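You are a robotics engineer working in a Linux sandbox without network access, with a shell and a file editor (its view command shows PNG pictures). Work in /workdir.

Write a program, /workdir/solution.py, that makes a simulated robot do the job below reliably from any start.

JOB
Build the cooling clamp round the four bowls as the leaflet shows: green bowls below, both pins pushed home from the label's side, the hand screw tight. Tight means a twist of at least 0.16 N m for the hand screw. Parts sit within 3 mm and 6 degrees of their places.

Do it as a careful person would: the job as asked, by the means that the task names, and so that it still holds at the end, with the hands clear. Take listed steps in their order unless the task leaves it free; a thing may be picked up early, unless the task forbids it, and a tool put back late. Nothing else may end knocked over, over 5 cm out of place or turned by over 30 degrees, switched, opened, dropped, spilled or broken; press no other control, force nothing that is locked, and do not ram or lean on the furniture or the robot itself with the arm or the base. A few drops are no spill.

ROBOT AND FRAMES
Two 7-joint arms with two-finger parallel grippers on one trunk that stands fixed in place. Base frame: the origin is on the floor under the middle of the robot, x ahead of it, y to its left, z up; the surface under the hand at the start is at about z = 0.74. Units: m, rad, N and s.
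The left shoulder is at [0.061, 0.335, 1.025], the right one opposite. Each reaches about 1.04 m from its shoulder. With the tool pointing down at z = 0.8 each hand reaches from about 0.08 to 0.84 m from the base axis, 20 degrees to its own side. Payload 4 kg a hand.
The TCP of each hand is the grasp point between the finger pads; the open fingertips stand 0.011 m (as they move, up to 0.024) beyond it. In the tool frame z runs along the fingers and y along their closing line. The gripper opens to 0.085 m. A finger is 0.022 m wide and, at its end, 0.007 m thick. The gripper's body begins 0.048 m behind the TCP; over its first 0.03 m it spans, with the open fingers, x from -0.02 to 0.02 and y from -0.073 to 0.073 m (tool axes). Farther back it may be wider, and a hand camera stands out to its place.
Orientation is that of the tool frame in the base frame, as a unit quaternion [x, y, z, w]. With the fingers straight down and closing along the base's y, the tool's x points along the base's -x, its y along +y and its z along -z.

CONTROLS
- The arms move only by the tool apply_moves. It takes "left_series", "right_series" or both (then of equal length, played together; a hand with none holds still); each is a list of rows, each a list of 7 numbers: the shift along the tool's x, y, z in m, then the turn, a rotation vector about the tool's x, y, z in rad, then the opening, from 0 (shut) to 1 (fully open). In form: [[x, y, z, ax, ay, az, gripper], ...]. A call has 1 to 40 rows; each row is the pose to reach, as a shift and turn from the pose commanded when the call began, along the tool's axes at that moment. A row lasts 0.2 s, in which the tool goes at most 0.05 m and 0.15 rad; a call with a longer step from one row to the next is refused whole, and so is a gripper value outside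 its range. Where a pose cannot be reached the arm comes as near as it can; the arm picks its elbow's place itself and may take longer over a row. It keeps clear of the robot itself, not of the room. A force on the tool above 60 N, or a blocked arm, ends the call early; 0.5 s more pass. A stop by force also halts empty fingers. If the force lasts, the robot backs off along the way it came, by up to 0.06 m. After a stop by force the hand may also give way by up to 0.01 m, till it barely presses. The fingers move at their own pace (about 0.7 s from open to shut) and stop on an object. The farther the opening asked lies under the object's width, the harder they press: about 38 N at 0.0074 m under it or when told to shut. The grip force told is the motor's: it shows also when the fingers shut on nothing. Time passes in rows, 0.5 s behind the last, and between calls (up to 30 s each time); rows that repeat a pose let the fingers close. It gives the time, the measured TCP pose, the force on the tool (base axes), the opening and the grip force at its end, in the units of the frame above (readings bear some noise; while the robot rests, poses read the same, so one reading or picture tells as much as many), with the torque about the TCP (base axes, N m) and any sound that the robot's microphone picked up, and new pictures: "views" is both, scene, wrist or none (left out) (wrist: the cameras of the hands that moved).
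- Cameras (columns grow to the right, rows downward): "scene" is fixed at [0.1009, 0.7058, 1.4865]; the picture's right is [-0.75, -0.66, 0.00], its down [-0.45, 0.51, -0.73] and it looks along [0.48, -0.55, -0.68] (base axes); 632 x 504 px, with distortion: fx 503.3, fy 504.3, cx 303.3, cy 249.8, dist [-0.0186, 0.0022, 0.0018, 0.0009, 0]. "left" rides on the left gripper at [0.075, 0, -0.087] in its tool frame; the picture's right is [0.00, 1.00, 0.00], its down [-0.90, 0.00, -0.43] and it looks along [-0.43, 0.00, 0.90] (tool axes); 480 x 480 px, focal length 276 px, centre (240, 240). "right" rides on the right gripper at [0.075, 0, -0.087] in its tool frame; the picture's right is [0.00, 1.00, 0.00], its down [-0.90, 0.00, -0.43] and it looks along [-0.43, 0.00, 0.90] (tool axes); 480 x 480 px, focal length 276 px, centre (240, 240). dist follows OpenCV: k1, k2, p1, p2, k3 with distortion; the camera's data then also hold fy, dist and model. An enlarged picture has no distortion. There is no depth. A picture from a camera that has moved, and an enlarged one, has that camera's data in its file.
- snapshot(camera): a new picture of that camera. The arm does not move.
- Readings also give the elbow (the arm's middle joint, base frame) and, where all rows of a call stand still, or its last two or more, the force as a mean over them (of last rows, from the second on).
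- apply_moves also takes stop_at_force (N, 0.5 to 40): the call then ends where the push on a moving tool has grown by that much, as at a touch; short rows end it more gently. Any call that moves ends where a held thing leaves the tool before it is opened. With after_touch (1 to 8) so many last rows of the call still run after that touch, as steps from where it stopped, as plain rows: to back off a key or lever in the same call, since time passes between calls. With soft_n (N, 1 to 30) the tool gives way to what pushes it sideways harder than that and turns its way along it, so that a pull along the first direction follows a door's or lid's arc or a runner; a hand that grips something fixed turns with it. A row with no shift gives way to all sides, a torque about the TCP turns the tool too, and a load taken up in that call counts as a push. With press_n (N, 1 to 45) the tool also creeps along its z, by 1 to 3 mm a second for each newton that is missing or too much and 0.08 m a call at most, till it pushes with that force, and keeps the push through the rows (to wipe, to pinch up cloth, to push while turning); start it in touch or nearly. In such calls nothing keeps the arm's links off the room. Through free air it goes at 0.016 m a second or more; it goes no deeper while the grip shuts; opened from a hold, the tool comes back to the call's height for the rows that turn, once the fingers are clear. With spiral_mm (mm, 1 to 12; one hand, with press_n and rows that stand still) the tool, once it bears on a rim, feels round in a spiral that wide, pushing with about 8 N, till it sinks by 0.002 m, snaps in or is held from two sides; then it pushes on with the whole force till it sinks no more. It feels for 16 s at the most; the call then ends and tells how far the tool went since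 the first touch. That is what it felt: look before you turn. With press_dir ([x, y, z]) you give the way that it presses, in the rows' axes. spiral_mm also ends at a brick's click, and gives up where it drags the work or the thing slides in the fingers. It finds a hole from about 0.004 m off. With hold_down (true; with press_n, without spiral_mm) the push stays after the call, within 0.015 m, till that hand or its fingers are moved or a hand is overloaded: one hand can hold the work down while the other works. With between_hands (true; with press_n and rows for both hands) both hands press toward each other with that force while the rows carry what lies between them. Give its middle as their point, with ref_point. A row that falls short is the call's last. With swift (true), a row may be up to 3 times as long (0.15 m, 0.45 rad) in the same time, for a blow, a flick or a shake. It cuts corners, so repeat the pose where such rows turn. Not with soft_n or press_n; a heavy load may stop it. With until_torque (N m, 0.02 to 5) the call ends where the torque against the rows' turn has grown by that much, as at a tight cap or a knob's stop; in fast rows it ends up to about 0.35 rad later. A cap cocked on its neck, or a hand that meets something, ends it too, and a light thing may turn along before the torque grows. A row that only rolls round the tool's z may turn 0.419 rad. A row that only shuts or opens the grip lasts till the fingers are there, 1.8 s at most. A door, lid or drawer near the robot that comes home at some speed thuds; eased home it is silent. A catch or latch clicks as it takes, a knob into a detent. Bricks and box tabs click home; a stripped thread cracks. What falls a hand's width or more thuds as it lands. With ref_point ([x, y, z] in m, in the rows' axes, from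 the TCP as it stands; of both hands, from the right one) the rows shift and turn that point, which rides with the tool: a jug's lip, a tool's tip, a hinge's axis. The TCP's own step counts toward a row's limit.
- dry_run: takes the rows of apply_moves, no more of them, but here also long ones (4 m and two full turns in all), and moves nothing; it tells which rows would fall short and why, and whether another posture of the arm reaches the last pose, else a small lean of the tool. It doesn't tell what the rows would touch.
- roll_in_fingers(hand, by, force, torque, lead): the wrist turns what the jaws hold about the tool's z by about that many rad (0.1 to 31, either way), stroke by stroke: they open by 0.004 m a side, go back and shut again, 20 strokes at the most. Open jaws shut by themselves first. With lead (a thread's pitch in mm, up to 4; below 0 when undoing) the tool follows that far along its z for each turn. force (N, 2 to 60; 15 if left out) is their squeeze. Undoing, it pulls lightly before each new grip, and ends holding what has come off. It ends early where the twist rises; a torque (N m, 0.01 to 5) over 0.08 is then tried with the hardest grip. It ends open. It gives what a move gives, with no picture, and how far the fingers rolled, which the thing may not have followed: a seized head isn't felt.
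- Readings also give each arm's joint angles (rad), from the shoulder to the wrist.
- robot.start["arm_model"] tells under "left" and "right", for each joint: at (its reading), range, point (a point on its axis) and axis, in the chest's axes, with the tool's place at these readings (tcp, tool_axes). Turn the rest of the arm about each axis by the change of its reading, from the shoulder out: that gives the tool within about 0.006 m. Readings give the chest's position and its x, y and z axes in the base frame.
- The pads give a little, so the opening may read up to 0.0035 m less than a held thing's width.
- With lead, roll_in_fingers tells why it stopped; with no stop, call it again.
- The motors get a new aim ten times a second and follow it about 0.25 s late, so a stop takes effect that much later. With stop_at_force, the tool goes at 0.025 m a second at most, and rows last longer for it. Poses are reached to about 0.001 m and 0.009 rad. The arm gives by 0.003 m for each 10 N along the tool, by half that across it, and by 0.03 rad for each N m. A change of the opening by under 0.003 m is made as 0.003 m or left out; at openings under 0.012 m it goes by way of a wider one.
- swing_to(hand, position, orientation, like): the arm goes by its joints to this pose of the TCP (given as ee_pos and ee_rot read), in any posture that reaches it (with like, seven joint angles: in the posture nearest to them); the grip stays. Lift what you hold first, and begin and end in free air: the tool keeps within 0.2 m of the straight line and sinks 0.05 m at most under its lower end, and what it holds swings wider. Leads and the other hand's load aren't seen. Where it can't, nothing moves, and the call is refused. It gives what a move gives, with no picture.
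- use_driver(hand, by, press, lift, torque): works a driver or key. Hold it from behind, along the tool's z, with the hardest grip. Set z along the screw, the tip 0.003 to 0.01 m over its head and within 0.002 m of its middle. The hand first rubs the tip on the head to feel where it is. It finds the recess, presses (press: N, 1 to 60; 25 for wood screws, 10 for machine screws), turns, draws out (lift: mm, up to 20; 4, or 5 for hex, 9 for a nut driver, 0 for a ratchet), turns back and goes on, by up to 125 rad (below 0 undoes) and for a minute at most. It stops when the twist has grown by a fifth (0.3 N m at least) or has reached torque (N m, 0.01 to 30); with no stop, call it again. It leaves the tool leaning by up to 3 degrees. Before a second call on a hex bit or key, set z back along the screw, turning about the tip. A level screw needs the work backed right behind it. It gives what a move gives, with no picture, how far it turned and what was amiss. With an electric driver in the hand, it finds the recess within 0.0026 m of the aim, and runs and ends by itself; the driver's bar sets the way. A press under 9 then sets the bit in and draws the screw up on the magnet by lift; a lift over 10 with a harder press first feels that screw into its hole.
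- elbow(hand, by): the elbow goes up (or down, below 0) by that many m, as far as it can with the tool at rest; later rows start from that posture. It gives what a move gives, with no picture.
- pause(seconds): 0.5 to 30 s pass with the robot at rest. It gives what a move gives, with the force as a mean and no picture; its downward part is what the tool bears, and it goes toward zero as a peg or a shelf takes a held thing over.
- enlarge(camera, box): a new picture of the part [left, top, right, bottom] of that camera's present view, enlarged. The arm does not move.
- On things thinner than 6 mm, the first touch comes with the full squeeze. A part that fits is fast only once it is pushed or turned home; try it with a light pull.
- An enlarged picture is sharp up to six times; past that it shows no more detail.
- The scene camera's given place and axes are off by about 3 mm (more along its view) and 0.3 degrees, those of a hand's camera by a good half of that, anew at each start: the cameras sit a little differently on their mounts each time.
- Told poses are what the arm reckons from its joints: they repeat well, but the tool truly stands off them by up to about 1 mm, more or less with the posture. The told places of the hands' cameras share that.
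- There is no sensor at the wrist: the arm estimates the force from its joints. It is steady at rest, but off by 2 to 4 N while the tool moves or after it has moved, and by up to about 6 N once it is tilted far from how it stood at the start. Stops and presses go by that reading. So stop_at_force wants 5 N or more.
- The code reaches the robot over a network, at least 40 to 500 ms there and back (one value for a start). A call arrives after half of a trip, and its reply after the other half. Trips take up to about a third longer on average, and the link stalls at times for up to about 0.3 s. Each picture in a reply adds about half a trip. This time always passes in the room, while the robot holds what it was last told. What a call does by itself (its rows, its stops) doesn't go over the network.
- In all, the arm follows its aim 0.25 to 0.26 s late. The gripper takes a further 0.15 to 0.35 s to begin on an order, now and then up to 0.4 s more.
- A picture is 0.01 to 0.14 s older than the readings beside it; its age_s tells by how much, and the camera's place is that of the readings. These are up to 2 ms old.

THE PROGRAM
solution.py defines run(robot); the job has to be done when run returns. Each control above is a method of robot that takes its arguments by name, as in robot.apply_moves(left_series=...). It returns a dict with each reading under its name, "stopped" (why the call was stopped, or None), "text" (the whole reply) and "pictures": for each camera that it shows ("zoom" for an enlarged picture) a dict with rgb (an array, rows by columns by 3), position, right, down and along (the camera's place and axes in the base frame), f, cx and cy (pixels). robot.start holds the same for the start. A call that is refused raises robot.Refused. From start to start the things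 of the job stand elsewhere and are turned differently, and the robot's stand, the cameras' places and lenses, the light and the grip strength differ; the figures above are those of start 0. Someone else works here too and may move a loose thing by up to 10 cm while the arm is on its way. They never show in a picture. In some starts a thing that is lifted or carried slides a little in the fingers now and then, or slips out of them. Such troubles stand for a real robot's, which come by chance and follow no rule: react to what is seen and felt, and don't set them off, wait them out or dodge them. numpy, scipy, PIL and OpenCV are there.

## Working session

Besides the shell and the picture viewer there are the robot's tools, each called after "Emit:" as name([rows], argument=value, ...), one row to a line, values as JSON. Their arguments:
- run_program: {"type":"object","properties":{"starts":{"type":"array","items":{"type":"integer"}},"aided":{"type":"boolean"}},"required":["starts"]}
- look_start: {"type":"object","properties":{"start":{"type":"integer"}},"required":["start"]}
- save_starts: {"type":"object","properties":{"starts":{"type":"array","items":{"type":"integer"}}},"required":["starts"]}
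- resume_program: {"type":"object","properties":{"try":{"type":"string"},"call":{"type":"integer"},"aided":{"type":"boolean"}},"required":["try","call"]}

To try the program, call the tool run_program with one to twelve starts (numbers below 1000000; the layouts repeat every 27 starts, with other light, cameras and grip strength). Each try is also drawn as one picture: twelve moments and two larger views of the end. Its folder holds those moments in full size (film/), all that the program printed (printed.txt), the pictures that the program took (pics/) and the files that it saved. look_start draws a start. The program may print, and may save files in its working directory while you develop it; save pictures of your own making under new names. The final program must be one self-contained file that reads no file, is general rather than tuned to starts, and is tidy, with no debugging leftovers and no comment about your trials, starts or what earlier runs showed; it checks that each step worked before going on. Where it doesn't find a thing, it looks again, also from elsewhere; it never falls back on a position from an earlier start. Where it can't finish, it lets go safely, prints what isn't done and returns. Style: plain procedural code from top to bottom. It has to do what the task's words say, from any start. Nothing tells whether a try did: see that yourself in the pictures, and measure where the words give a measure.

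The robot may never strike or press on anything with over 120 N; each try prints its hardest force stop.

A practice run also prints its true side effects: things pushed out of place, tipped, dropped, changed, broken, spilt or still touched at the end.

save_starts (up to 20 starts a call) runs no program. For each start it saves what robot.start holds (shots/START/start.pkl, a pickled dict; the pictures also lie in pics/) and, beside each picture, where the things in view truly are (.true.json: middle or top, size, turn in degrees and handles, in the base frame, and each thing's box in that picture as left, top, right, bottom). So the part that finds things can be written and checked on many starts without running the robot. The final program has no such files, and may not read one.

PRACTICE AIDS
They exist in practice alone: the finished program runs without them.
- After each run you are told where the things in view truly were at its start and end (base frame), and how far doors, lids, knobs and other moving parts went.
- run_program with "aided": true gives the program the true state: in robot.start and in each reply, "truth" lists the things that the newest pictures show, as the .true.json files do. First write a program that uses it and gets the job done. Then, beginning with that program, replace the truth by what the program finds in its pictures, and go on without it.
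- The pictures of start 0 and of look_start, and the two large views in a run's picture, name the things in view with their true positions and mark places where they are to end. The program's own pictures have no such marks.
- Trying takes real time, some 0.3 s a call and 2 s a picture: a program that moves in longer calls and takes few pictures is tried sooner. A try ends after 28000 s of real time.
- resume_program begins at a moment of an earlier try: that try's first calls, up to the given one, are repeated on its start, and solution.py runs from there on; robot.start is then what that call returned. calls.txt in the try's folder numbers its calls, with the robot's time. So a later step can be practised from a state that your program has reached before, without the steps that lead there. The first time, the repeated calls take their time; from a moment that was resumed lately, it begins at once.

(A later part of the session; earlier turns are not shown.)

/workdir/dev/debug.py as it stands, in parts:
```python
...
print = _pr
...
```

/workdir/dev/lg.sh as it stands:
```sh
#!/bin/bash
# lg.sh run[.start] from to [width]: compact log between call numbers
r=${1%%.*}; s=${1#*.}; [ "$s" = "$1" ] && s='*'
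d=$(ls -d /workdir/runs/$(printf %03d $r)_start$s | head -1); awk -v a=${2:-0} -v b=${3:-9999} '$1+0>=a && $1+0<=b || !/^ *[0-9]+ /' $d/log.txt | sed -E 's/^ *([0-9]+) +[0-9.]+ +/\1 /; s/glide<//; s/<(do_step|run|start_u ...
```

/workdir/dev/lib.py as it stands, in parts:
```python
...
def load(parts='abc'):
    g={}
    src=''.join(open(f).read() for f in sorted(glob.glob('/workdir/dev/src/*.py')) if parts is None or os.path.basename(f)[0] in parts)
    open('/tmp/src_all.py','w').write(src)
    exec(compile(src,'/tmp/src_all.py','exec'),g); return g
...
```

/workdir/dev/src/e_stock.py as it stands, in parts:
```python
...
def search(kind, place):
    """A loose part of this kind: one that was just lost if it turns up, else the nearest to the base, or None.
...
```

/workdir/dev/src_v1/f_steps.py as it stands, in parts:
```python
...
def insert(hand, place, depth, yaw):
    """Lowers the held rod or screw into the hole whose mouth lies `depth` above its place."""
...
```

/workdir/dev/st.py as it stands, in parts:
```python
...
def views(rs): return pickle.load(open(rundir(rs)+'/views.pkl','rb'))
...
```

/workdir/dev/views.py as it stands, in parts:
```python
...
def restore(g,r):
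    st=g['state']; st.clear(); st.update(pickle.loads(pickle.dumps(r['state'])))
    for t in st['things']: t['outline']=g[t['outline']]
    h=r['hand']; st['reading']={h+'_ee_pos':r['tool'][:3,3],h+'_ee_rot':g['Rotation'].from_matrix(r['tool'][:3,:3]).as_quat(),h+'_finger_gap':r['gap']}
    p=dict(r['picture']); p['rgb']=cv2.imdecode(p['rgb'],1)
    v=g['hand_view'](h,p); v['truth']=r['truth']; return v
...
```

```bash
cd /workdir; cat dev/l.sh; cat dev/views.py; cat dev/debug.py; ls tries 2>/dev/null | tail -15; ls
```

```text
#!/bin/bash
# l.sh RUN.START from to [width]: log without travel and base fits
dev/lg.sh $1 $2 $3 400 | grep -v "travel<\|travel \|fit base" | sed -E 's/<build_in//; s/!! .*stopped in row ([0-9]+)[^:]*: (.{0,22}).*/STOP\1 \2/; s/<(put_[a-z]+|search)//; s/ +$//' | cut -c1-${4:-150}
"""python3 dev/views.py run ids... [k=0.8] [cols=4] : draws saved views with their last fits"""
import sys; sys.path.insert(0,'/workdir/dev')
from lib import *
import cv2
def get(g,run):
    run=str(run); d=glob.glob(f"/workdir/runs/{int(run.split('.')[0]):03d}_start{(run.split('.')+['*'])[1]}")[0]
    return pickle.load(open(d+'/views.pkl','rb'))
def restore(g,r):
    st=g['state']; st.clear(); st.update(pickle.loads(pickle.dumps(r['state'])))
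    for t in st['things']: t['outline']=g[t['outline']]
    h=r['hand']; st['reading']={h+'_ee_pos':r['tool'][:3,3],h+'_ee_rot':g['Rotation'].from_matrix(r['tool'][:3,:3]).as_quat(),h+'_finger_gap':r['gap']}
    p=dict(r['picture']); p['rgb']=cv2.imdecode(p['rgb'],1)
    v=g['hand_view'](h,p); v['truth']=r['truth']; return v
if __name__=='__main__':
    g=load(None); o=dict(a.split('=') for a in sys.argv[1:] if '=' in a); A=[a for a in sys.argv[1:] if '=' not in a]
    ims=[];lab=[];C={}
    for a in A[1:] if ':' not in A[0] else A:
        run,i=(a.split(':') if ':' in a else (A[0],a))
        if run not in C: C[run]=get(g,run)
        r=C[run][int(i)]; v=restore(g,r)
        fits=r['fits'] if o.get('all') else list({(f[0],tuple(np.round(f[3][:3,3]/.03))):f for f in r['fits']}.values())
        if o.get('raw'): fits=[]
        if o.get('cover'): v['colour']=v['colour']+(v['cover']>0)[...,None]*np.float32([.3,0,.5])
        ims.append(draw(g,v,[(g[f[1]],f[3],('cyan' if f[0] in('yoke',) else 'red') if f[4]>.6 else 'magenta') for f in fits if f[1] in g],k=float(o.get('k',.8))));lab.append(f"{run}:{i} {r['who'][:48]}")
    montage(ims,min(len(ims),int(o.get('cols',4))),labels=lab)


# ===== development wrapper (not part of the final program) =====
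import pickle as _pk, time as _tm, traceback as _tb, sys as _sys
_LOG = open('log.txt', 'w'); _V = []; _N = [0]
_NAME = {'base':'clamp base','rod':'guide rod','green bowl':'green foil bowl','gold bowl':'gold foil bowl','former':'wooden former','yoke':'yoke bar','pin':'locking pin','screw':'hand screw'}
_CEN = {'base':(0,0,.053),'rod':(0,0,.0375),'green bowl':(0,0,-.0155),'gold bowl':(0,0,-.0155),'former':(0,0,-.028),'yoke':(0,0,-.007),'pin':(0,0,-.016),'screw':(0,0,-.021)}
def _f(v, k=1000, d=1): return '[' + ' '.join(f'{x*k:.{d}f}' for x in np.ravel(v)) + ']'
def _log(*a):
    print(f"{_N[0]:3d} {state.get('reading',{}).get('time',0):6.1f}", *a, file=_LOG); _LOG.flush()
def _who(n=2, d=3):
    f = _sys._getframe(n); out = []
    while f and len(out) < d:
        if not f.f_code.co_name.startswith(('_', '<')): out.append(f.f_code.co_name)
        f = f.f_back
    return '<'.join(out)
_truth = [[]]; _LIMIT = 950
_command = command
def _cmd(name, **a):
    _N[0] += 1
    if _N[0] > _LIMIT: raise SystemError('call limit')
    r = _command(name, **a)
    if r.get('truth'): _truth[0] = r['truth']
    if name in ('snapshot', 'enlarge'): return r
    extra = [l for l in r['text'].split('\n') if l and not l.startswith(('left_','right_','chest','time','truth','every row','left joints','right joints'))]
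    if name == 'dry_run':
        if extra: _log('dry', extra)
        return r
    h = a.get('hand') or ('left' if 'left_series' in a else 'right')
    t = tool_pose(h)
    _log(h[0].upper(), _who(), len(a.get(h+'_series', ())), _f(t[:3,3]), 'yaw %.0f' % lean_and_yaw(h, t)[1], 'F', _f(force_on(h),1), 'gap %.1f/%.0f' % (finger_gap(h)*1000, r[h+'_grip_force']), ('J' + _f(r[h+'_joint angles'],1,1)) if 'travel' in _who() or name != 'apply_moves' else '', ('!! %s' % extra) if extra else '')
    if 'left_series' in a and 'right_series' in a:
        _log('R', '(both)', _f(tool_pose('right')[:3,3]), 'F', _f(force_on('right'),1), 'gap %.1f' % (finger_gap('right')*1000))
        if _SPY:
            _N[0] += 1; T = _command('snapshot', camera='scene').get('truth') or []
            _log('   truth', [(t['name'][-4:], _f(t['centre'],1000,0), t['yaw'], t['tilt']) for t in T if t['name'] in ('clamp base', 'locking pin')])
    return r
_SPY = False
command = _cmd
_hand_view = hand_view
def _hv(hand, picture):
    v = _hand_view(hand, picture); v['id'] = len(_V); v['truth'] = _truth[0]
    _V.append(dict(picture={k: (cv2.imencode('.png', x)[1] if k == 'rgb' else x) for k, x in picture.items()}, hand=hand, tool=tool_pose(hand), gap=finger_gap(hand), truth=_truth[0], who=_who(2, 5), call=_N[0], fits=[],
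                   state=_pk.loads(_pk.dumps({k: ([{a: (b.__name__ if callable(b) else b) for a, b in t.items() if a != 'views'} for t in x] if k == 'things' else x) for k, x in state.items() if k not in ('robot', 'reading')}))))
    return v
hand_view = _hv
_fit_part = fit_part
def _fp(views, kind, pose, ways, outline=None):
    p, s = _fit_part(views, kind, pose, ways, outline)
    c = carry(p, _CEN[kind]); T = [t for t in views[-1].get('truth') or [] if t['name'] == _NAME[kind]]
    e = ''
    if T:
        t = min(T, key=lambda t: np.linalg.norm(c - t['centre'])); e = f"err {_f(c - t['centre'])} truth {_f(t['centre'],1000,0)} y{t['yaw']:.0f} t{t['tilt']}"
    who = _who(2, 4)
    if not (who.startswith('measure<take_stock') and views[-1]['f'] < 280 ):
        _log('   fit', kind, who, 'v', [v.get('id') for v in views], 'sup %.2f' % s, 'moved', _f(p[:3,3] - pose[:3,3]), '%.1fdeg' % np.degrees(Rotation.from_matrix(p[:3,:3] @ pose[:3,:3].T).magnitude()), 'tilt %.1f' % tilt(p), e)
    for v in views:
        if 'id' in v: _V[v['id']]['fits'].append((kind, (outline or LOOKS[kind][0]).__name__, pose, p, s, ways, who))
    return p, s
fit_part = _fp
_CK = {}
def _snap(): return _pk.loads(_pk.dumps({k: ([{a: (b.__name__ if callable(b) else b) for a, b in t.items()} for t in x] if k == 'things' else {a: b for a, b in x.items() if a not in ('pictures', 'truth')} if k == 'reading' else x) for k, x in state.items() if k != 'robot'}))
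_build_in = build_in
def _bi(kind, place, put):
    name = next(s[0] for s in STEPS if s[2] is place)
    _CK[_N[0]] = (name, _snap()); _pk.dump(_CK, open('ck.pkl', 'wb'))
    _log('=====', name); _STEP[0] = name
    r = _build_in(kind, place, put)
    _log('===== result', name, r)
    return r
build_in = _bi; _STEP = [None]
_print = print
def _pr(*a, **k):
    if 'file' not in k: _log('PRINT', *a)
    _print(*a, **k)
print = _pr
_run = run
def run(robot):
    t0 = _tm.time(); c0 = _tm.process_time()
    try: _run(robot)
    except Exception:
        _log(_tb.format_exc()); _print(_tb.format_exc()[-600:])
    _log('END real %.0f cpu %.0f views %d' % (_tm.time() - t0, _tm.process_time() - c0, len(_V)))
    _pk.dump(_V, open('views.pkl', 'wb'))
__pycache__
dev
mont.py
pics
runs
shots
solution.py
start0
summ.py
```

```bash
cd /workdir; dev/l.sh 28.108 425 560 200 | grep -v fit_load | head -120
```

```text
425 L back_up_yoke 10 [593.2 135.8 876.9] yaw 181 F [-0.7 -0.7 2.2] gap 13.2/0
426 L settle<back_up_yoke 3 [592.8 136.1 864.8] yaw 181 F [-1 -0.3 1.7] gap 13.2/0
427 L settle<back_up_yoke 3 [571.7 135.7 865.1] yaw 181 F [-0.1 0.1 0.5] gap 13.2/0
428 R settle<start_pin 2 [456.6 132.7 883.7] yaw 1 F [1.1 1.1 -2.8] gap 12.8/34
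429 R settle<start_pin 2 [454.8 133.2 882.5] yaw 1 F [1.4 0.8 -2.6] gap 12.8/34
432 R settle<start_pin 2 [461.3 133.3 881.7] yaw 1 F [0.2 0.2 -1.7] gap 12.8/34
433 R settle<start_pin 2 [460.9 132.7 883] yaw 1 F [0.7 0.5 -1.9] gap 12.8/33
434 L squeeze<start_pin 10 [570.8 136.1 865.4] yaw 181 F [14.2 -2.3 -3.4] gap 13.2/0
434 R (both) [470.7 134.6 877.3] F [-20.4 -4.2 -2.9] gap 12.8
435 L squeeze<start_pin 4 [571.8 136.2 864.9] yaw 181 F [1.5 0.1 1.9] gap 12.8/0
435 R (both) [471.7 134.2 878.6] F [-10.3 -1 -4.6] gap 12.8
438 L squeeze<drive_pin 14 [572.2 137.2 865.9] yaw 181 F [15 -2.2 -2] gap 13.2/0
438 R (both) [501.5 137.3 878.9] F [-15.2 1.4 -5.7] gap 6
439 L squeeze<drive_pin 4 [572.5 136.1 865] yaw 181 F [0.2 0.6 1.6] gap 13.2/0
439 R (both) [501.3 135 880.9] F [-6.5 1.1 -4.4] gap 6
440 R set_gap<let_go 4 [500.7 135.2 881.2] yaw 1 F [0.1 0.1 -2.1] gap 20/0
441 R let_go 5 [506.3 133.5 913.4] yaw 1 F [-0.1 0.6 -1.7] gap 20/0
442 R press_home 7 [447.5 134 906.1] yaw 0 F [0.7 0.8 -2.7] gap 0/27
443 R settle<press_home 4 [448.1 133.1 881] yaw 0 F [1.3 0.9 -2.6] gap 0/27
444 R settle<press_home 2 [447.4 134.2 881.2] yaw 0 F [1.3 0.8 -2.5] gap 0/27
445 R press_home 13 [494.7 133.8 881.6] yaw 0 F [1 1.4 -1.5] gap 0/27
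446 L squeeze<drive_pin<press_home 10 [560.6 138.6 865.1] yaw 181 F [20.9 -1.2 -2.2] gap 13.2/0
446 R (both) [508.7 136.2 882.2] F [-9.8 -1.5 0] gap 0
447 L squeeze<drive_pin<press_home 9 [571.3 136 864.6] yaw 181 F [-2.1 0 1.9] gap 13.2/0
447 R (both) [493.3 134.8 882.8] F [1.5 0.3 -2.2] gap 0
448 R press_home 7 [483.3 134.4 922] yaw 0 F [2.2 1.2 -2.2] gap 0/27
449 L leave_yoke 8 [595 135.6 915] yaw 181 F [-0.6 -1.2 0.6] gap 13.2/0
455 fit pin measure<inspect v [138] sup 0.06 moved [0.1 -1.2 0] 2.3deg tilt 90 err [40.9 4.9 65.9] truth [492 135 796] y-88 t90
455 fit pin measure<inspect v [138] sup 0.16 moved [-0.7 -1.3 0] 3.7deg tilt 90.1 err [32.2 2.9 65.9] truth [492 135 796] y-88 t90
455 fit pin measure<inspect v [138] sup 0.18 moved [-2.5 -2.4 -0.2] 3.9deg tilt 90 err [22.3 1.4 65.6] truth [492 135 796] y-88 t90
455 fit pin measure<inspect v [138] sup 0.09 moved [0.1 -4.4 0.1] 1.0deg tilt 90 err [16.9 -0.1 65.9] truth [492 135 796] y-88 t90
455 fit pin measure<inspect v [138] sup 0.32 moved [1.5 -1.9 0.2] 3.4deg tilt 90 err [10.4 1.5 66] truth [492 135 796] y-88 t90
455 PRINT Trying again: the pin does not show at its place.
459 fit pin measure<take_stock v [140] sup 0.39 moved [1.4 -0.3 -0.6] 2.4deg tilt 82.8 err [-36.5 59.5 -50.7] truth [540 -65 862] y-88 t2
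459 fit pin measure<take_stock v [140] sup 0.49 moved [-1.2 0.8 1.6] 1.4deg tilt 81.8 err [-37.5 60.5 -49.4] truth [540 -65 862] y-88 t2
459 fit pin measure<take_stock v [140] sup 0.00 moved [0 0 0] tilt 90 err [-25.9 48.5 -93.2] truth [540 -65 862] y-88 t2
459 fit pin measure<take_stock v [140] sup 0.00 moved [0 0 0] tilt 90 err [-25.9 48.5 -93.2] truth [540 -65 862] y-88 t2
459 fit pin measure<take_stock v [140] sup 0.00 moved [0 0 0] tilt 70 err [-24.8 47.5 -101.7] truth [540 -65 862] y-88 t2
459 fit pin measure<take_stock v [140] sup 0.00 moved [0 0 0] tilt 70 err [-24.8 47.5 -101.7] truth [540 -65 862] y-88 t2
459 fit pin measure<take_stock v [140] sup 0.00 moved [0 0 0] tilt 110 err [-24.8 47.5 -84.6] truth [540 -65 862] y-88 t2
459 fit pin measure<take_stock v [140] sup 0.00 moved [0 0 0] tilt 110 err [-24.8 47.5 -84.6] truth [540 -65 862] y-88 t2
459 fit pin measure<take_stock v [140] sup 0.00 moved [0 0 0] tilt 50 err [-21.5 44.7 -109.2] truth [540 -65 862] y-88 t2
459 fit pin measure<take_stock v [140] sup 0.00 moved [0 0 0] tilt 50 err [-21.5 44.7 -109.2] truth [540 -65 862] y-88 t2
459 fit pin measure<take_stock v [140] sup 0.00 moved [0 0 0] tilt 130 err [-21.5 44.7 -77.1] truth [540 -65 862] y-88 t2
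459 fit pin measure<take_stock v [140] sup 0.00 moved [0 0 0] tilt 130 err [-21.5 44.7 -77.1] truth [540 -65 862] y-88 t2
459 fit pin measure<take_stock v [140] sup 0.00 moved [0 0 0] tilt 90 err [-29 51.6 -81.2] truth [540 -65 862] y-88 t2
459 fit pin measure<take_stock v [140] sup 0.00 moved [0 0 0] tilt 90 err [-29 51.6 -81.2] truth [540 -65 862] y-88 t2
459 fit pin measure<take_stock v [140] sup 0.00 moved [0 0 0] tilt 70 err [-27.9 50.6 -89.7] truth [540 -65 862] y-88 t2
459 fit pin measure<take_stock v [140] sup 0.00 moved [0 0 0] tilt 70 err [-27.9 50.6 -89.7] truth [540 -65 862] y-88 t2
459 fit pin measure<take_stock v [140] sup 0.00 moved [0 0 0] tilt 110 err [-27.9 50.6 -72.6] truth [540 -65 862] y-88 t2
459 fit pin measure<take_stock v [140] sup 0.00 moved [0 0 0] tilt 110 err [-27.9 50.6 -72.6] truth [540 -65 862] y-88 t2
459 fit pin measure<take_stock v [140] sup 0.00 moved [0 0 0] tilt 50 err [-24.6 47.8 -97.2] truth [540 -65 862] y-88 t2
459 fit pin measure<take_stock v [140] sup 0.00 moved [0 0 0] tilt 50 err [-24.6 47.8 -97.2] truth [540 -65 862] y-88 t2
459 fit pin measure<take_stock v [140] sup 0.76 moved [-2.3 4.7 3.8] 5.6deg tilt 125.3 err [-27.9 52.5 -62.3] truth [540 -65 862] y-88 t2
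459 fit pin measure<take_stock v [140] sup 0.68 moved [-0.4 -0.2 -2.8] 1.8deg tilt 124.2 err [-28.3 52.6 -65.4] truth [540 -65 862] y-88 t2
459 fit pin measure<take_stock v [140] sup 0.00 moved [0 0 0] tilt 90 err [-32.1 54.7 -69.2] truth [540 -65 862] y-88 t2
459 fit pin measure<take_stock v [140] sup 0.00 moved [0 0 0] tilt 90 err [-32.1 54.7 -69.2] truth [540 -65 862] y-88 t2
459 fit pin measure<take_stock v [140] sup 0.00 moved [0 0 0] tilt 70 err [-31 53.7 -77.7] truth [540 -65 862] y-88 t2
459 fit pin measure<take_stock v [140] sup 0.00 moved [0 0 0] tilt 70 err [-31 53.7 -77.7] truth [540 -65 862] y-88 t2
459 fit pin measure<take_stock v [140] sup 0.00 moved [0.5 1.1 -0.9] 7.2deg tilt 103 err [-31.1 54.9 -63.4] truth [540 -65 862] y-88 t2
459 fit pin measure<take_stock v [140] sup 0.00 moved [0 0 0] tilt 103 err [-31.1 54.9 -63.4] truth [540 -65 862] y-88 t2
459 fit pin measure<take_stock v [140] sup 0.00 moved [0 0 0] tilt 50 err [-27.7 50.8 -85.2] truth [540 -65 862] y-88 t2
459 fit pin measure<take_stock v [140] sup 0.00 moved [0 0 0] tilt 50 err [-27.7 50.8 -85.2] truth [540 -65 862] y-88 t2
459 fit pin measure<take_stock v [140] sup 0.64 moved [-1.7 4.2 2.2] 4.4deg tilt 126.9 err [-30.2 54.8 -51.5] truth [540 -65 862] y-88 t2
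459 fit pin measure<take_stock v [140] sup 0.65 moved [0.7 -0.4 -1.9] 0.8deg tilt 126.2 err [-29.7 54.4 -53.6] truth [540 -65 862] y-88 t2
459 fit pin measure<take_stock v [140] sup 0.00 moved [0 0 0] tilt 90 err [-27.8 46.1 -93.2] truth [540 -65 862] y-88 t2
459 fit pin measure<take_stock v [140] sup 0.00 moved [0 0 0] tilt 90 err [-27.8 46.1 -93.2] truth [540 -65 862] y-88 t2
459 fit pin measure<take_stock v [140] sup 0.00 moved [0 0 0] tilt 70 err [-26.5 45.3 -101.7] truth [540 -65 862] y-88 t2
459 fit pin measure<take_stock v [140] sup 0.00 moved [0 0 0] tilt 70 err [-26.5 45.3 -101.7] truth [540 -65 862] y-88 t2
459 fit pin measure<take_stock v [140] sup 0.00 moved [0 0 0] tilt 110 err [-26.5 45.3 -84.6] truth [540 -65 862] y-88 t2
459 fit pin measure<take_stock v [140] sup 0.00 moved [0 0 0] tilt 110 err [-26.5 45.3 -84.6] truth [540 -65 862] y-88 t2
459 fit pin measure<take_stock v [140] sup 0.00 moved [0 0 0] tilt 50 err [-22.9 42.8 -109.2] truth [540 -65 862] y-88 t2
459 fit pin measure<take_stock v [140] sup 0.00 moved [0 0 0] tilt 50 err [-22.9 42.8 -109.2] truth [540 -65 862] y-88 t2
459 fit pin measure<take_stock v [140] sup 0.00 moved [2.4 -0.5 -7.7] 9.2deg tilt 138.8 err [-18.7 41.8 -83] truth [540 -65 862] y-88 t2
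459 fit pin measure<take_stock v [140] sup 0.00 moved [0 0 0] tilt 138.8 err [-18.7 41.8 -83] truth [540 -65 862] y-88 t2
459 fit pin measure<take_stock v [140] sup 0.00 moved [0 0 0] tilt 90 err [-30.9 49.2 -81.2] truth [540 -65 862] y-88 t2
459 fit pin measure<take_stock v [140] sup 0.00 moved [0 0 0] tilt 90 err [-30.9 49.2 -81.2] truth [540 -65 862] y-88 t2
459 fit pin measure<take_stock v [140] sup 0.00 moved [0 0 0] tilt 70 err [-29.6 48.3 -89.7] truth [540 -65 862] y-88 t2
459 fit pin measure<take_stock v [140] sup 0.00 moved [0 0 0] tilt 70 err [-29.6 48.3 -89.7] truth [540 -65 862] y-88 t2
459 fit pin measure<take_stock v [140] sup 0.00 moved [0 0 0] tilt 110 err [-29.6 48.3 -72.6] truth [540 -65 862] y-88 t2
459 fit pin measure<take_stock v [140] sup 0.00 moved [0 0 0] tilt 110 err [-29.6 48.3 -72.6] truth [540 -65 862] y-88 t2
459 fit pin measure<take_stock v [140] sup 0.00 moved [0 0 0] tilt 50 err [-26 45.9 -97.2] truth [540 -65 862] y-88 t2
459 fit pin measure<take_stock v [140] sup 0.00 moved [0 0 0] tilt 50 err [-26 45.9 -97.2] truth [540 -65 862] y-88 t2
459 fit pin measure<take_stock v [140] sup 0.00 moved [3.1 -1 -11.8] 6.4deg tilt 131.8 err [-21.9 45.8 -76.5] truth [540 -65 862] y-88 t2
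459 fit pin measure<take_stock v [140] sup 0.00 moved [0 0 0] tilt 131.8 err [-21.9 45.8 -76.5] truth [540 -65 862] y-88 t2
459 fit pin measure<take_stock v [140] sup 0.00 moved [0 0 0] tilt 90 err [-34 52.3 -69.2] truth [540 -65 862] y-88 t2
459 fit pin measure<take_stock v [140] sup 0.00 moved [0 0 0] tilt 90 err [-34 52.3 -69.2] truth [540 -65 862] y-88 t2
459 fit pin measure<take_stock v [140] sup 0.00 moved [0 0 0] tilt 70 err [-32.7 51.4 -77.7] truth [540 -65 862] y-88 t2
459 fit pin measure<take_stock v [140] sup 0.00 moved [0 0 0] tilt 70 err [-32.7 51.4 -77.7] truth [540 -65 862] y-88 t2
459 fit pin measure<take_stock v [140] sup 0.71 moved [2.1 0.9 -2.3] 7.1deg tilt 113.3 err [-29.3 53.4 -62.1] truth [540 -65 862] y-88 t2
459 fit pin measure<take_stock v [140] sup 0.58 moved [-0.5 1.7 -1.6] 7.0deg tilt 119.7 err [-29.7 54 -62.1] truth [540 -65 862] y-88 t2
459 fit pin measure<take_stock v [140] sup 0.00 moved [0 0 0] tilt 50 err [-29.1 49 -85.2] truth [540 -65 862] y-88 t2
459 fit pin measure<take_stock v [140] sup 0.00 moved [0 0 0] tilt 50 err [-29.1 49 -85.2] truth [540 -65 862] y-88 t2
459 fit pin measure<take_stock v [140] sup 0.59 moved [0.8 2.6 -3.3] 6.2deg tilt 133.5 err [-27.2 52.1 -55.7] truth [540 -65 862] y-88 t2
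459 fit pin measure<take_stock v [140] sup 0.81 moved [-1 1 -1.2] 9.3deg tilt 124.2 err [-29.6 54 -58.9] truth [540 -65 862] y-88 t2
459 fit pin measure<take_stock v [140] sup 0.00 moved [0 0 0] tilt 90 err [-23.7 50.7 -93.2] truth [540 -65 862] y-88 t2
459 fit pin measure<take_stock v [140] sup 0.00 moved [0 0 0] tilt 90 err [-23.7 50.7 -93.2] truth [540 -65 862] y-88 t2
459 fit pin measure<take_stock v [140] sup 0.00 moved [0 0 0] tilt 70 err [-22.7 49.6 -101.7] truth [540 -65 862] y-88 t2
459 fit pin measure<take_stock v [140] sup 0.00 moved [0 0 0] tilt 70 err [-22.7 49.6 -101.7] truth [540 -65 862] y-88 t2
459 fit pin measure<take_stock v [140] sup 0.00 moved [0 0 0] tilt 110 err [-22.7 49.6 -84.6] truth [540 -65 862] y-88 t2
459 fit pin measure<take_stock v [140] sup 0.00 moved [0 0 0] tilt 110 err [-22.7 49.6 -84.6] truth [540 -65 862] y-88 t2
459 fit pin measure<take_stock v [140] sup 0.00 moved [0 0 0] tilt 50 err [-19.8 46.3 -109.2] truth [540 -65 862] y-88 t2
459 fit pin measure<take_stock v [140] sup 0.00 moved [0 0 0] tilt 50 err [-19.8 46.3 -109.2] truth [540 -65 862] y-88 t2
459 fit pin measure<take_stock v [140] sup 0.00 moved [0 0 0] tilt 130 err [-19.8 46.3 -77.1] truth [540 -65 862] y-88 t2
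459 fit pin measure<take_stock v [140] sup 0.00 moved [0 0 0] tilt 130 err [-19.8 46.3 -77.1] truth [540 -65 862] y-88 t2
459 fit pin measure<take_stock v [140] sup 0.00 moved [0 0 0] tilt 90 err [-26.8 53.8 -81.2] truth [540 -65 862] y-88 t2
459 fit pin measure<take_stock v [140] sup 0.00 moved [0 0 0] tilt 90 err [-26.8 53.8 -81.2] truth [540 -65 862] y-88 t2
459 fit pin measure<take_stock v [140] sup 0.00 moved [0 0 0] tilt 70 err [-25.8 52.7 -89.7] truth [540 -65 862] y-88 t2
459 fit pin measure<take_stock v [140] sup 0.00 moved [0 0 0] tilt 70 err [-25.8 52.7 -89.7] truth [540 -65 862] y-88 t2
459 fit pin measure<take_stock v [140] sup 0.00 moved [0 0 0] tilt 110 err [-25.8 52.7 -72.6] truth [540 -65 862] y-88 t2
459 fit pin measure<take_stock v [140] sup 0.00 moved [0 0 0] tilt 110 err [-25.8 52.7 -72.6] truth [540 -65 862] y-88 t2
459 fit pin measure<take_stock v [140] sup 0.00 moved [0 0 0] tilt 50 err [-22.9 49.4 -97.2] truth [540 -65 862] y-88 t2
459 fit pin measure<take_stock v [140] sup 0.00 moved [0 0 0] tilt 50 err [-22.9 49.4 -97.2] truth [540 -65 862] y-88 t2
459 fit pin measure<take_stock v [140] sup 0.75 moved [-2.6 3.5 0.4] 11.1deg tilt 124.2 err [-27.6 52.2 -66] truth [540 -65 862] y-88 t2
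459 fit pin measure<take_stock v [140] sup 0.67 moved [-1 0.7 0.9] 1.7deg tilt 122.7 err [-28.7 53.1 -65.5] truth [540 -65 862] y-88 t2
459 fit pin measure<take_stock v [140] sup 0.00 moved [0 0 0] tilt 90 err [-29.9 56.9 -69.2] truth [540 -65 862] y-88 t2
459 fit pin measure<take_stock v [140] sup 0.00 moved [0 0 0] tilt 90 err [-29.9 56.9 -69.2] truth [540 -65 862] y-88 t2
459 fit pin measure<take_stock v [140] sup 0.00 moved [0 0 0] tilt 70 err [-28.9 55.7 -77.7] truth [540 -65 862] y-88 t2
459 fit pin measure<take_stock v [140] sup 0.00 moved [0 0 0] tilt 70 err [-28.9 55.7 -77.7] truth [540 -65 862] y-88 t2
459 fit pin measure<take_stock v [140] sup 0.78 moved [-0.6 0.9 -4.7] 14.6deg tilt 122.4 err [-29.9 54.1 -62.2] truth [540 -65 862] y-88 t2
```

```bash
cd /workdir; python3 dev/views.py 28.108 139 140 141 142 raw=1 k=1 cols=2
```

```text
(no output)
```

View /tmp/a.png

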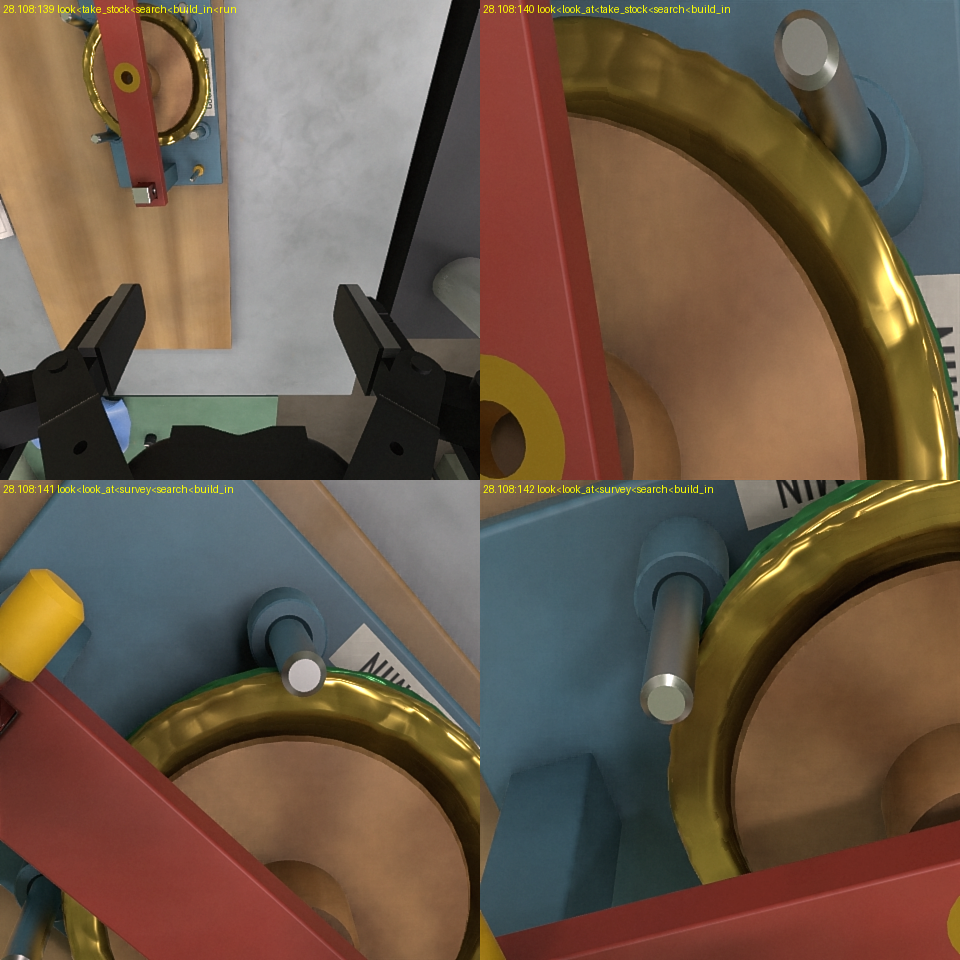

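```bash
cd /workdir; cat dev/lib.py | head -60; cat > dev/t_pinbody.py <<'E'
import sys; sys.path.insert(0,'/workdir/dev')
from lib import *
from views import get, restore
import cv2
g=load(None)
T=[];F=[]
for d in sorted(glob.glob('/workdir/runs/02[4678]_start*')):
    try: V=pickle.load(open(d+'/views.pkl','rb'))
    except Exception as e: continue
    for i,r in enumerate(V):
        fits=[f for f in r['fits'] if f[0]=='pin' and f[4]>0.58 and f[6].startswith('measure')]
        if not fits or not r['truth']: continue
        tr=[t for t in r['truth'] if t['name']=='locking pin']
        v=restore(g,r)
        f=max(fits,key=lambda f:f[4]); pose=f[3]
        c=g['carry'](pose,(0,0,-.016))
        e=min([np.linalg.norm(c-t['centre']) for t in tr] or [1])
        pts=g['carry'](pose,np.vstack([g['circle'](h*g['Z'],0.004,(0,0,0),8)[:,:3] for h in (0.004,0.009,0.014)]))
        px=g['project'](v,pts); vis=g['visible'](v,pts,px)
        if vis.sum()<6: continue
        col=g['nearest'](cv2.blur(v['colour'],(3,3)),px)[vis]
        sh=g['has_colour'](v,'pin',pts).sum()/vis.sum()
        (T if e<0.012 else F).append((d[-12:],i,round(e*1000),round(f[4],2),round(sh,2),np.median(col,0).round(2),col.std(0).round(2)))
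print(len(T),len(F))
A=np.array([[t[4],*t[5],*t[6]] for t in T]); print(np.percentile(A,[0,1,5,50,95,99,100],axis=0).round(2))
for t in sorted(T,key=lambda t:t[4])[:8]: print('T',*t)
for t in F[:40]: print('F',*t)
E
python3 dev/t_pinbody.py
```

```text
import glob,json,pickle,sys,os
import numpy as np
from PIL import Image, ImageDraw
def load(parts='abc'):
    g={}
    src=''.join(open(f).read() for f in sorted(glob.glob('/workdir/dev/src/*.py')) if parts is None or os.path.basename(f)[0] in parts)
    open('/tmp/src_all.py','w').write(src)
    exec(compile(src,'/tmp/src_all.py','exec'),g); return g
def shot(s,h):
    st=pickle.load(open(f'/workdir/shots/{s}/start.pkl','rb'))
    T=json.load(open(f'/workdir/shots/{s}/pics/000_{h}.true.json'))['things']
    return st,st['pictures'][h],T
def draw(g,view,items,k=2,gain=1.0,box=None):
    c=view['colour']; G=c[...,0]-(c[...,1]+c[...,2])/3
    rgb=np.clip((np.exp(np.dstack([G+c[...,1],G,G+c[...,2]])+5.1)-8)*gain,0,255).astype(np.uint8)
    im=Image.fromarray(rgb); o=np.zeros(2)
    if box is not None: im=im.crop(box); o=np.array(box[:2])
    im=im.resize((int(im.size[0]*k),int(im.size[1]*k)),Image.BICUBIC); d=ImageDraw.Draw(im)
    for outline,pose,col in items:
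        rows=outline(g['carry'](np.linalg.inv(pose),view['eye'])); P=g['carry'](pose,rows[:,:3])
        P=P[g['visible'](view,P,g['project'](view,P))]
        for u,v in (g['project'](view,P)+0.5-o)*k: d.ellipse([u-1,v-1,u+1,v+1],fill=col)
    return im
def montage(ims,cols,out='/tmp/a.png',labels=None):
    w=max(i.size[0] for i in ims);h=max(i.size[1] for i in ims)
    M=Image.new('RGB',(w*cols,h*((len(ims)+cols-1)//cols)))
    for i,im in enumerate(ims):
        M.paste(im,(w*(i%cols),h*(i//cols)))
        if labels: ImageDraw.Draw(M).text((w*(i%cols)+3,h*(i//cols)+3),labels[i],fill=(255,255,0))
    M.save(out)
np.set_printoptions(precision=4,suppress=True,linewidth=180)
def residuals(g,view,outline,pose,reach=6,faint=0.05):
    """per point offset (mm, along image normal = outward) ; nan if unseen"""
    rows=outline(g['carry'](np.linalg.inv(pose),view['eye'])); P=g['carry'](pose,rows[:,:3]); px=g['project'](view,P)
    d=g['unit'](g['project'](view,P+1e-4*rows[:,3:6]@pose[:3,:3].T)-px); n=d[:,::-1]*[-1,1]
    c,step=g['edge_profiles'](view,px,n,rows[:,6:],reach); r=np.arange(len(c))
    pk=np.argmax(c*np.exp(-0.5*((np.arange(33)-16)/7.)**2),1).clip(1,31); b,t,a=(c[r,pk+k] for k in(-1,0,1))
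    off=(pk-16+(0.5*(a-b)/np.maximum(2*t-a-b,1e-6)).clip(-1,1))*step*np.linalg.norm(P-view['eye'],axis=1)/view['f']*1000
    ok=(t>faint)&g['visible'](view,P,px)
    return np.where(ok,off,np.nan)
def calib(g,s,h):
    st,p,T=shot(s,h)
    tool=g['frame'](st[h+'_ee_pos'],g['Rotation'].from_quat(st[h+'_ee_rot']).as_matrix())
    grey=g['grey_level'](p['rgb']); v=g['make_view'](p,grey,np.zeros(3))
    pose,sup=g['fit']([v],g['pads_outline'],tool,g['freedoms'](0.005*np.eye(3),[0.5*v['axes'][2]]))
    return grey, v['axes']@(tool[:3,3]-pose[:3,3])
def old(g,f,h,cache={}):
    if h not in cache: cache[h]=calib(g,0,h)
    grey,off=cache[h]; p=pickle.load(open('/workdir/runs/'+f+'.pkl','rb'))
    v=g['make_view'](p,grey,np.array([p['right'],p['down'],p['along']]).T@off); v['raw']=p
    return v
def shape_fit(g,mk,q,data,sig=0.0005,iters=5,reach_mm=2.0,ways=None,prior=2.0):
    """data: list of (view,pose). Fits q (m) and per-view pose shifts."""
    q=np.array(q,float); poses=[p.copy() for v,p in data]; q0=q.copy()
    ways=g['freedoms'](sig*np.eye(3),[0.2*np.array([0,0,1.])]) if ways is None else ways; tot=np.zeros((len(data),len(ways)))
    for it in range(iters):
        A=[];b=[]
        for i,(v,_) in enumerate(data):
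            pose=poses[i]; o=mk(q); eye=g['carry'](np.linalg.inv(pose),v['eye']); rows=o(eye); P=g['carry'](pose,rows[:,:3]); px=g['project'](v,P)
            dist=np.linalg.norm(P-v['eye'],axis=1); k=dist/v['f']*1000
472 138
[[ 0.46 -0.89  0.2  -1.47  0.06  0.    0.05]
 [ 0.74 -0.77  0.21 -1.44  0.07  0.    0.06]
 [ 0.75 -0.56  0.22 -1.4   0.08  0.01  0.08]
 [ 0.96 -0.15  0.24 -1.19  0.13  0.01  0.16]
 [ 1.    0.    0.25 -0.88  0.2   0.02  0.31]
 [ 1.    0.06  0.26 -0.83  0.25  0.05  0.34]
 [ 1.    0.18  0.26 -0.66  0.44  0.06  0.39]]
T /024_start24 192 11 0.62 0.46 [-0.15  0.2  -0.66] [0.3  0.06 0.34]
T /024_start24 178 3 0.76 0.5 [ 0.09  0.21 -0.76] [0.09 0.05 0.29]
T /024_start24 217 4 0.76 0.5 [ 0.18  0.21 -0.76] [0.11 0.05 0.27]
T /024_start24 230 6 0.62 0.5 [-0.07  0.21 -0.74] [0.26 0.06 0.33]
T /024_start19 30 1 0.87 0.71 [-0.04  0.23 -0.84] [0.1  0.02 0.15]
T /024_start21 150 2 0.9 0.75 [-0.19  0.24 -1.27] [0.16 0.02 0.29]
T /024_start22 148 2 0.92 0.75 [-0.17  0.23 -1.32] [0.16 0.02 0.32]
T /024_start24 18 2 0.87 0.75 [-0.13  0.23 -0.9 ] [0.11 0.02 0.17]
F /024_start24 128 23 1.0 0.83 [-0.01  0.23 -0.9 ] [0.07 0.01 0.08]
F /024_start24 129 24 0.62 1.0 [ 0.03  0.24 -1.12] [0.12 0.01 0.15]
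F /024_start24 130 23 0.63 1.0 [ 0.05  0.24 -1.11] [0.12 0.01 0.15]
F /024_start24 136 30 0.68 1.0 [-0.17  0.24 -1.26] [0.15 0.01 0.26]
F /024_start24 137 159 0.59 0.58 [-0.89  0.18 -0.88] [0.33 0.14 0.19]
F /024_start24 139 103 0.64 0.27 [ 0.18  0.17 -0.62] [0.47 0.06 0.23]
F /024_start24 140 151 0.94 0.08 [-0.95  0.4  -0.73] [0.45 0.18 0.36]
F /024_start24 145 34 0.65 0.83 [-0.12  0.24 -1.02] [0.12 0.01 0.36]
F /024_start24 146 14 0.79 0.58 [-0.24  0.24 -1.11] [0.48 0.05 0.3 ]
F /024_start24 151 33 0.71 1.0 [-0.14  0.24 -1.1 ] [0.22 0.01 0.11]
F /024_start24 152 27 0.79 1.0 [-0.21  0.24 -1.09] [0.16 0.01 0.13]
F /024_start24 167 109 0.72 0.04 [-0.52  0.18 -0.69] [0.47 0.03 0.14]
F /024_start24 175 160 0.74 0.04 [-0.87  0.21 -0.56] [0.3  0.17 0.26]
F /024_start24 179 21 0.76 0.96 [ 0.03  0.24 -1.08] [0.32 0.03 0.2 ]
F /024_start24 180 20 0.6 1.0 [ 0.04  0.24 -1.14] [0.09 0.01 0.14]
F /024_start24 182 91 0.89 0.25 [-1.01  0.2  -0.81] [0.38 0.17 0.21]
F /024_start24 185 22 1.0 0.79 [ 0.05  0.23 -0.89] [0.08 0.01 0.09]
F /024_start24 186 20 0.62 1.0 [ 0.04  0.24 -1.11] [0.12 0.01 0.15]
F /024_start24 187 22 0.6 1.0 [-0.07  0.24 -1.13] [0.12 0.01 0.15]
F /024_start24 194 14 0.7 0.88 [-0.08  0.24 -1.11] [0.44 0.05 0.31]
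F /024_start24 196 88 0.67 0.21 [-1.03  0.17 -0.87] [0.52 0.08 0.14]
F /024_start24 207 111 0.69 0.17 [-0.6   0.18 -0.7 ] [0.41 0.03 0.16]
F /024_start24 213 128 0.79 0.12 [-0.41  0.21 -0.73] [0.65 0.05 0.16]
F /024_start24 214 126 0.58 0.0 [-0.48  0.21 -0.71] [0.44 0.02 0.06]
F /024_start24 218 21 0.75 0.88 [-0.04  0.24 -1.07] [0.32 0.02 0.2 ]
F /024_start24 220 88 0.94 0.21 [-0.92  0.36 -0.79] [0.47 0.2  0.33]
F /024_start24 225 25 1.0 0.92 [ 0.05  0.22 -0.86] [0.06 0.01 0.08]
F /024_start24 226 20 0.65 1.0 [-0.01  0.24 -1.13] [0.11 0.   0.15]
F /024_start24 227 23 0.63 1.0 [-0.07  0.24 -1.12] [0.12 0.   0.15]
F /024_start24 231 15 0.77 0.92 [-0.08  0.24 -1.09] [0.43 0.05 0.3 ]
F /024_start24 234 71 0.73 0.21 [-1.01  0.18 -0.87] [0.3  0.18 0.27]
F /024_start24 241 20 0.86 1.0 [-0.05  0.24 -1.14] [0.09 0.01 0.14]
F 028_start108 139 86 0.62 0.1 [-0.89  0.22 -0.7 ] [0.15 0.05 0.14]
F 028_start108 140 85 0.81 0.17 [-0.98  0.22 -0.76] [0.21 0.02 0.07]
F 028_start108 141 95 0.89 0.17 [-0.9   0.22 -0.74] [0.22 0.01 0.06]
F 028_start108 142 95 0.89 0.21 [-1.1   0.23 -0.81] [0.28 0.05 0.05]
F 028_start108 143 106 0.74 0.21 [-0.27  0.18 -0.65] [0.51 0.04 0.18]
F 028_start108 145 110 0.77 0.17 [-0.13  0.19 -0.71] [0.42 0.06 0.18]
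F 028_start108 146 119 0.88 0.46 [-0.75  0.17 -0.73] [0.27 0.39 0.14]
F 028_start108 147 123 0.68 0.25 [-0.51  0.19 -0.74] [0.35 0.04 0.13]
```

```bash
cd /workdir; cat dev/ed.py; cat > dev/t_start.py <<'E'
import glob,re,numpy as np
for d in sorted(glob.glob('/workdir/runs/02[678]_start*')):
    L=open(d+'/log.txt').read().split('\n'); out=[]
    last=None
    for i,l in enumerate(L):
        m=re.search(r' R settle<start_pin\S* \d+ \[(\S+) (\S+) (\S+)\]',l)
        if m: last=float(m.group(1))
        if 'L squeeze<start_pin' in l and l.split()[4]=='4':
            m=re.search(r'\[(\S+) (\S+) (\S+)\] F \[(\S+)',L[i+1])
            f=re.search(r'F \[(\S+)',L[i-1]).group(1)
            out.append('%.1f/%s'%(float(m.group(1))-last,f))
    print(d[-12:],*out)
E
python3 dev/t_start.py
```

```text
import glob
def rep(old,new,count=1):
    hits=[f for f in sorted(glob.glob('/workdir/dev/src/*.py')) if old in open(f).read()]
    assert len(hits)==1,(len(hits),old[:80])
    s=open(hits[0]).read(); assert count==0 or s.count(old)==count,(s.count(old),old[:80])
    open(hits[0],'w').write(s.replace(old,new))
def fn(name,new):
    """replace a whole top-level function"""
    import re
    hits=[f for f in sorted(glob.glob('/workdir/dev/src/*.py')) if re.search(r'^def '+name+r'\(',open(f).read(),re.M)]
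    assert len(hits)==1,(name,hits)
    s=open(hits[0]).read(); a=re.search(r'^def '+name+r'\(',s,re.M).start()
    m=re.search(r'\n\n\n(?=\S)',s[a:]); b=a+m.start() if m else len(s.rstrip('\n'))
    new=new.strip('\n')
    open(hits[0],'w').write(s[:a]+new+s[b:] if new else (s[:a]+s[b+3:] if m else s[:a].rstrip('\n')+'\n'))Traceback (most recent call last):
  File "/workdir/dev/t_start.py", line 3, in <module>
    L=open(d+'/log.txt').read().split('\n'); out=[]
      ~~~~^^^^^^^^^^^^^^
FileNotFoundError: [Errno 2] No such file or directory: '/workdir/runs/026_start111/log.txt'
```

```bash
cd /workdir; sed -i "s/for d in sorted(glob.glob('\/workdir\/runs\/02\[678\]_start\*')):/for d in sorted(x[:-8] for x in glob.glob('\/workdir\/runs\/02[1-8]_start*\/log.txt')):/" dev/t_start.py; python3 dev/t_start.py | awk 'NF>1'
```

```text
Traceback (most recent call last):
  File "/workdir/dev/t_start.py", line 10, in <module>
    f=re.search(r'F \[(\S+)',L[i-1]).group(1)
      ^^^^^^^^^^^^^^^^^^^^^^^^^^^^^^^^^^^^
AttributeError: 'NoneType' object has no attribute 'group'
```

```bash
cd /workdir; sed -i "s/f=re.search(r'F \\\\\[(\\\\S+)',L\[i-1\]).group(1)/f=(re.findall(r'F \\\\[(\\\\S+)',L[i-1]) or ['?'])[0]/" dev/t_start.py; python3 dev/t_start.py | awk 'NF>1'
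```

```text
Traceback (most recent call last):
  File "/workdir/dev/t_start.py", line 11, in <module>
    out.append('%.1f/%s'%(float(m.group(1))-last,f))
                          ~~~~~~~~~~~~~~~~~^~~~~
TypeError: unsupported operand type(s) for -: 'float' and 'NoneType'
```

```bash
cd /workdir; sed -i "s/02\[1-8\]_start/02[3-8]_start/; s/l.split()\[4\]=='4':/l.split()[4]=='4' and last:/" dev/t_start.py; python3 dev/t_start.py | awk 'NF>1'
```

```text
(no output)
```

```bash
cd /workdir; grep -n "squeeze<start_pin" runs/028_start109/log.txt | head -3; ls runs | tail -40 | tr '\n' ' '
```

```text
547:385  625.4 L squeeze<start_pin<put_pin 10 [571.3 -18.5 865.5] yaw 180 F [8.9 -1.7 -3.7] gap 13.2/0  
549:386  626.8 L squeeze<start_pin<put_pin 4 [572.9 -19.0 865.2] yaw 180 F [-1.1 0.4 -0.4] gap 13.2/0  
666:442  727.9 L squeeze<start_pin<put_pin 10 [571.6 185.6 864.4] yaw 180 F [12.4 -1.9 -3.7] gap 13.2/0  
022_start12 023_start12 024_start19 024_start20 024_start21 024_start22 024_start23 024_start24 024_start25 024_start26 024_start31 024_start35 024_start41 024_start44 025_start108 025_start109 025_start110 025_start111 025_start112 025_start113 025_start114 025_start115 025_start116 025_start117 025_start118 025_start119 026_start111 027_start111 028_start108 028_start109 028_start110 028_start111 028_start112 028_start113 028_start114 028_start115 028_start116 028_start117 028_start118 028_start119 
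```

```bash
cd /workdir; cat > dev/t_start.py <<'E'
import glob,re,numpy as np
for f in sorted(glob.glob('/workdir/runs/0[2-9][0-9]_start*/log.txt')):
    L=open(f).read().split('\n'); out=[]
    last=None
    for i,l in enumerate(L):
        m=re.search(r' R settle<start_pin\S* \d+ \[(\S+) (\S+) (\S+)\]',l)
        if m: last=float(m.group(1))
        if 'L squeeze<start_pin' in l and l.split()[4]=='4' and last:
            m=re.search(r'\[(\S+) (\S+) (\S+)\] F \[(\S+)',L[i+1])
            F=(re.findall(r'F \[(\S+)',L[i-1]) or ['?'])[0]
            if m: out.append('%.1f/%s'%(float(m.group(1))-last,F))
    if out: print(f.split('/')[3],*out)
E
python3 dev/t_start.py; sed -n 547,551p runs/028_start109/log.txt | cut -c1-160
```

```text
385  625.4 L squeeze<start_pin<put_pin 10 [571.3 -18.5 865.5] yaw 180 F [8.9 -1.7 -3.7] gap 13.2/0  
385  625.4 R (both) [479.9 -21.6 877.1] F [-14.5 -3.9 1.9] gap 12.7
386  626.8 L squeeze<start_pin<put_pin 4 [572.9 -19.0 865.2] yaw 180 F [-1.1 0.4 -0.4] gap 13.2/0  
386  626.8 R (both) [479.9 -21.7 877.0] F [-3.0 -2.0 -2.8] gap 12.7
387  626.8    fit base fit_base<update_base<start_pin<put_pin v [119] sup 0.90 moved [-0.0 -0.0 -0.1] 0.1deg tilt 0.0 err [0.1 0.9 0.9] truth [545 80 815] y-90 
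```

```bash
cd /workdir; sed -i 's/ R settle<start_pin/ R \\S*settle<start_pin/' dev/t_start.py; python3 dev/t_start.py
```

```text
023_start12 17.0/? 13.9/?
024_start20 20.7/-10.0 22.2/-8.5
024_start21 21.2/-8.2 18.4/-11.2
024_start22 21.2/-4.8 14.8/-14.1
024_start24 18.2/-15.0
024_start25 20.3/-10.9 16.1/-14.3
024_start26 20.1/-8.8 18.5/-8.0
024_start31 19.8/-11.5 14.6/-14.7
024_start35 19.4/-10.3 17.4/-13.3
024_start41 20.2/-8.6 19.2/-8.8
024_start44 19.8/-11.9 17.1/-14.2
028_start108 21.1/-8.3 10.8/-20.4
028_start109 18.6/-14.5 15.5/-14.0
028_start110 20.8/-9.8 17.9/-15.1
028_start111 19.8/-9.0 20.4/-7.5
028_start112 19.9/-10.3 15.5/-15.5
028_start113 19.8/-10.3 20.6/-6.0
028_start115 21.5/-8.7 17.9/-11.9
028_start116 20.8/-7.0 14.5/-9.9
028_start117 20.5/-9.5 18.1/-11.4
028_start118 18.5/-13.8 18.0/-12.3
028_start119 17.9/-12.7 20.1/-8.5
```

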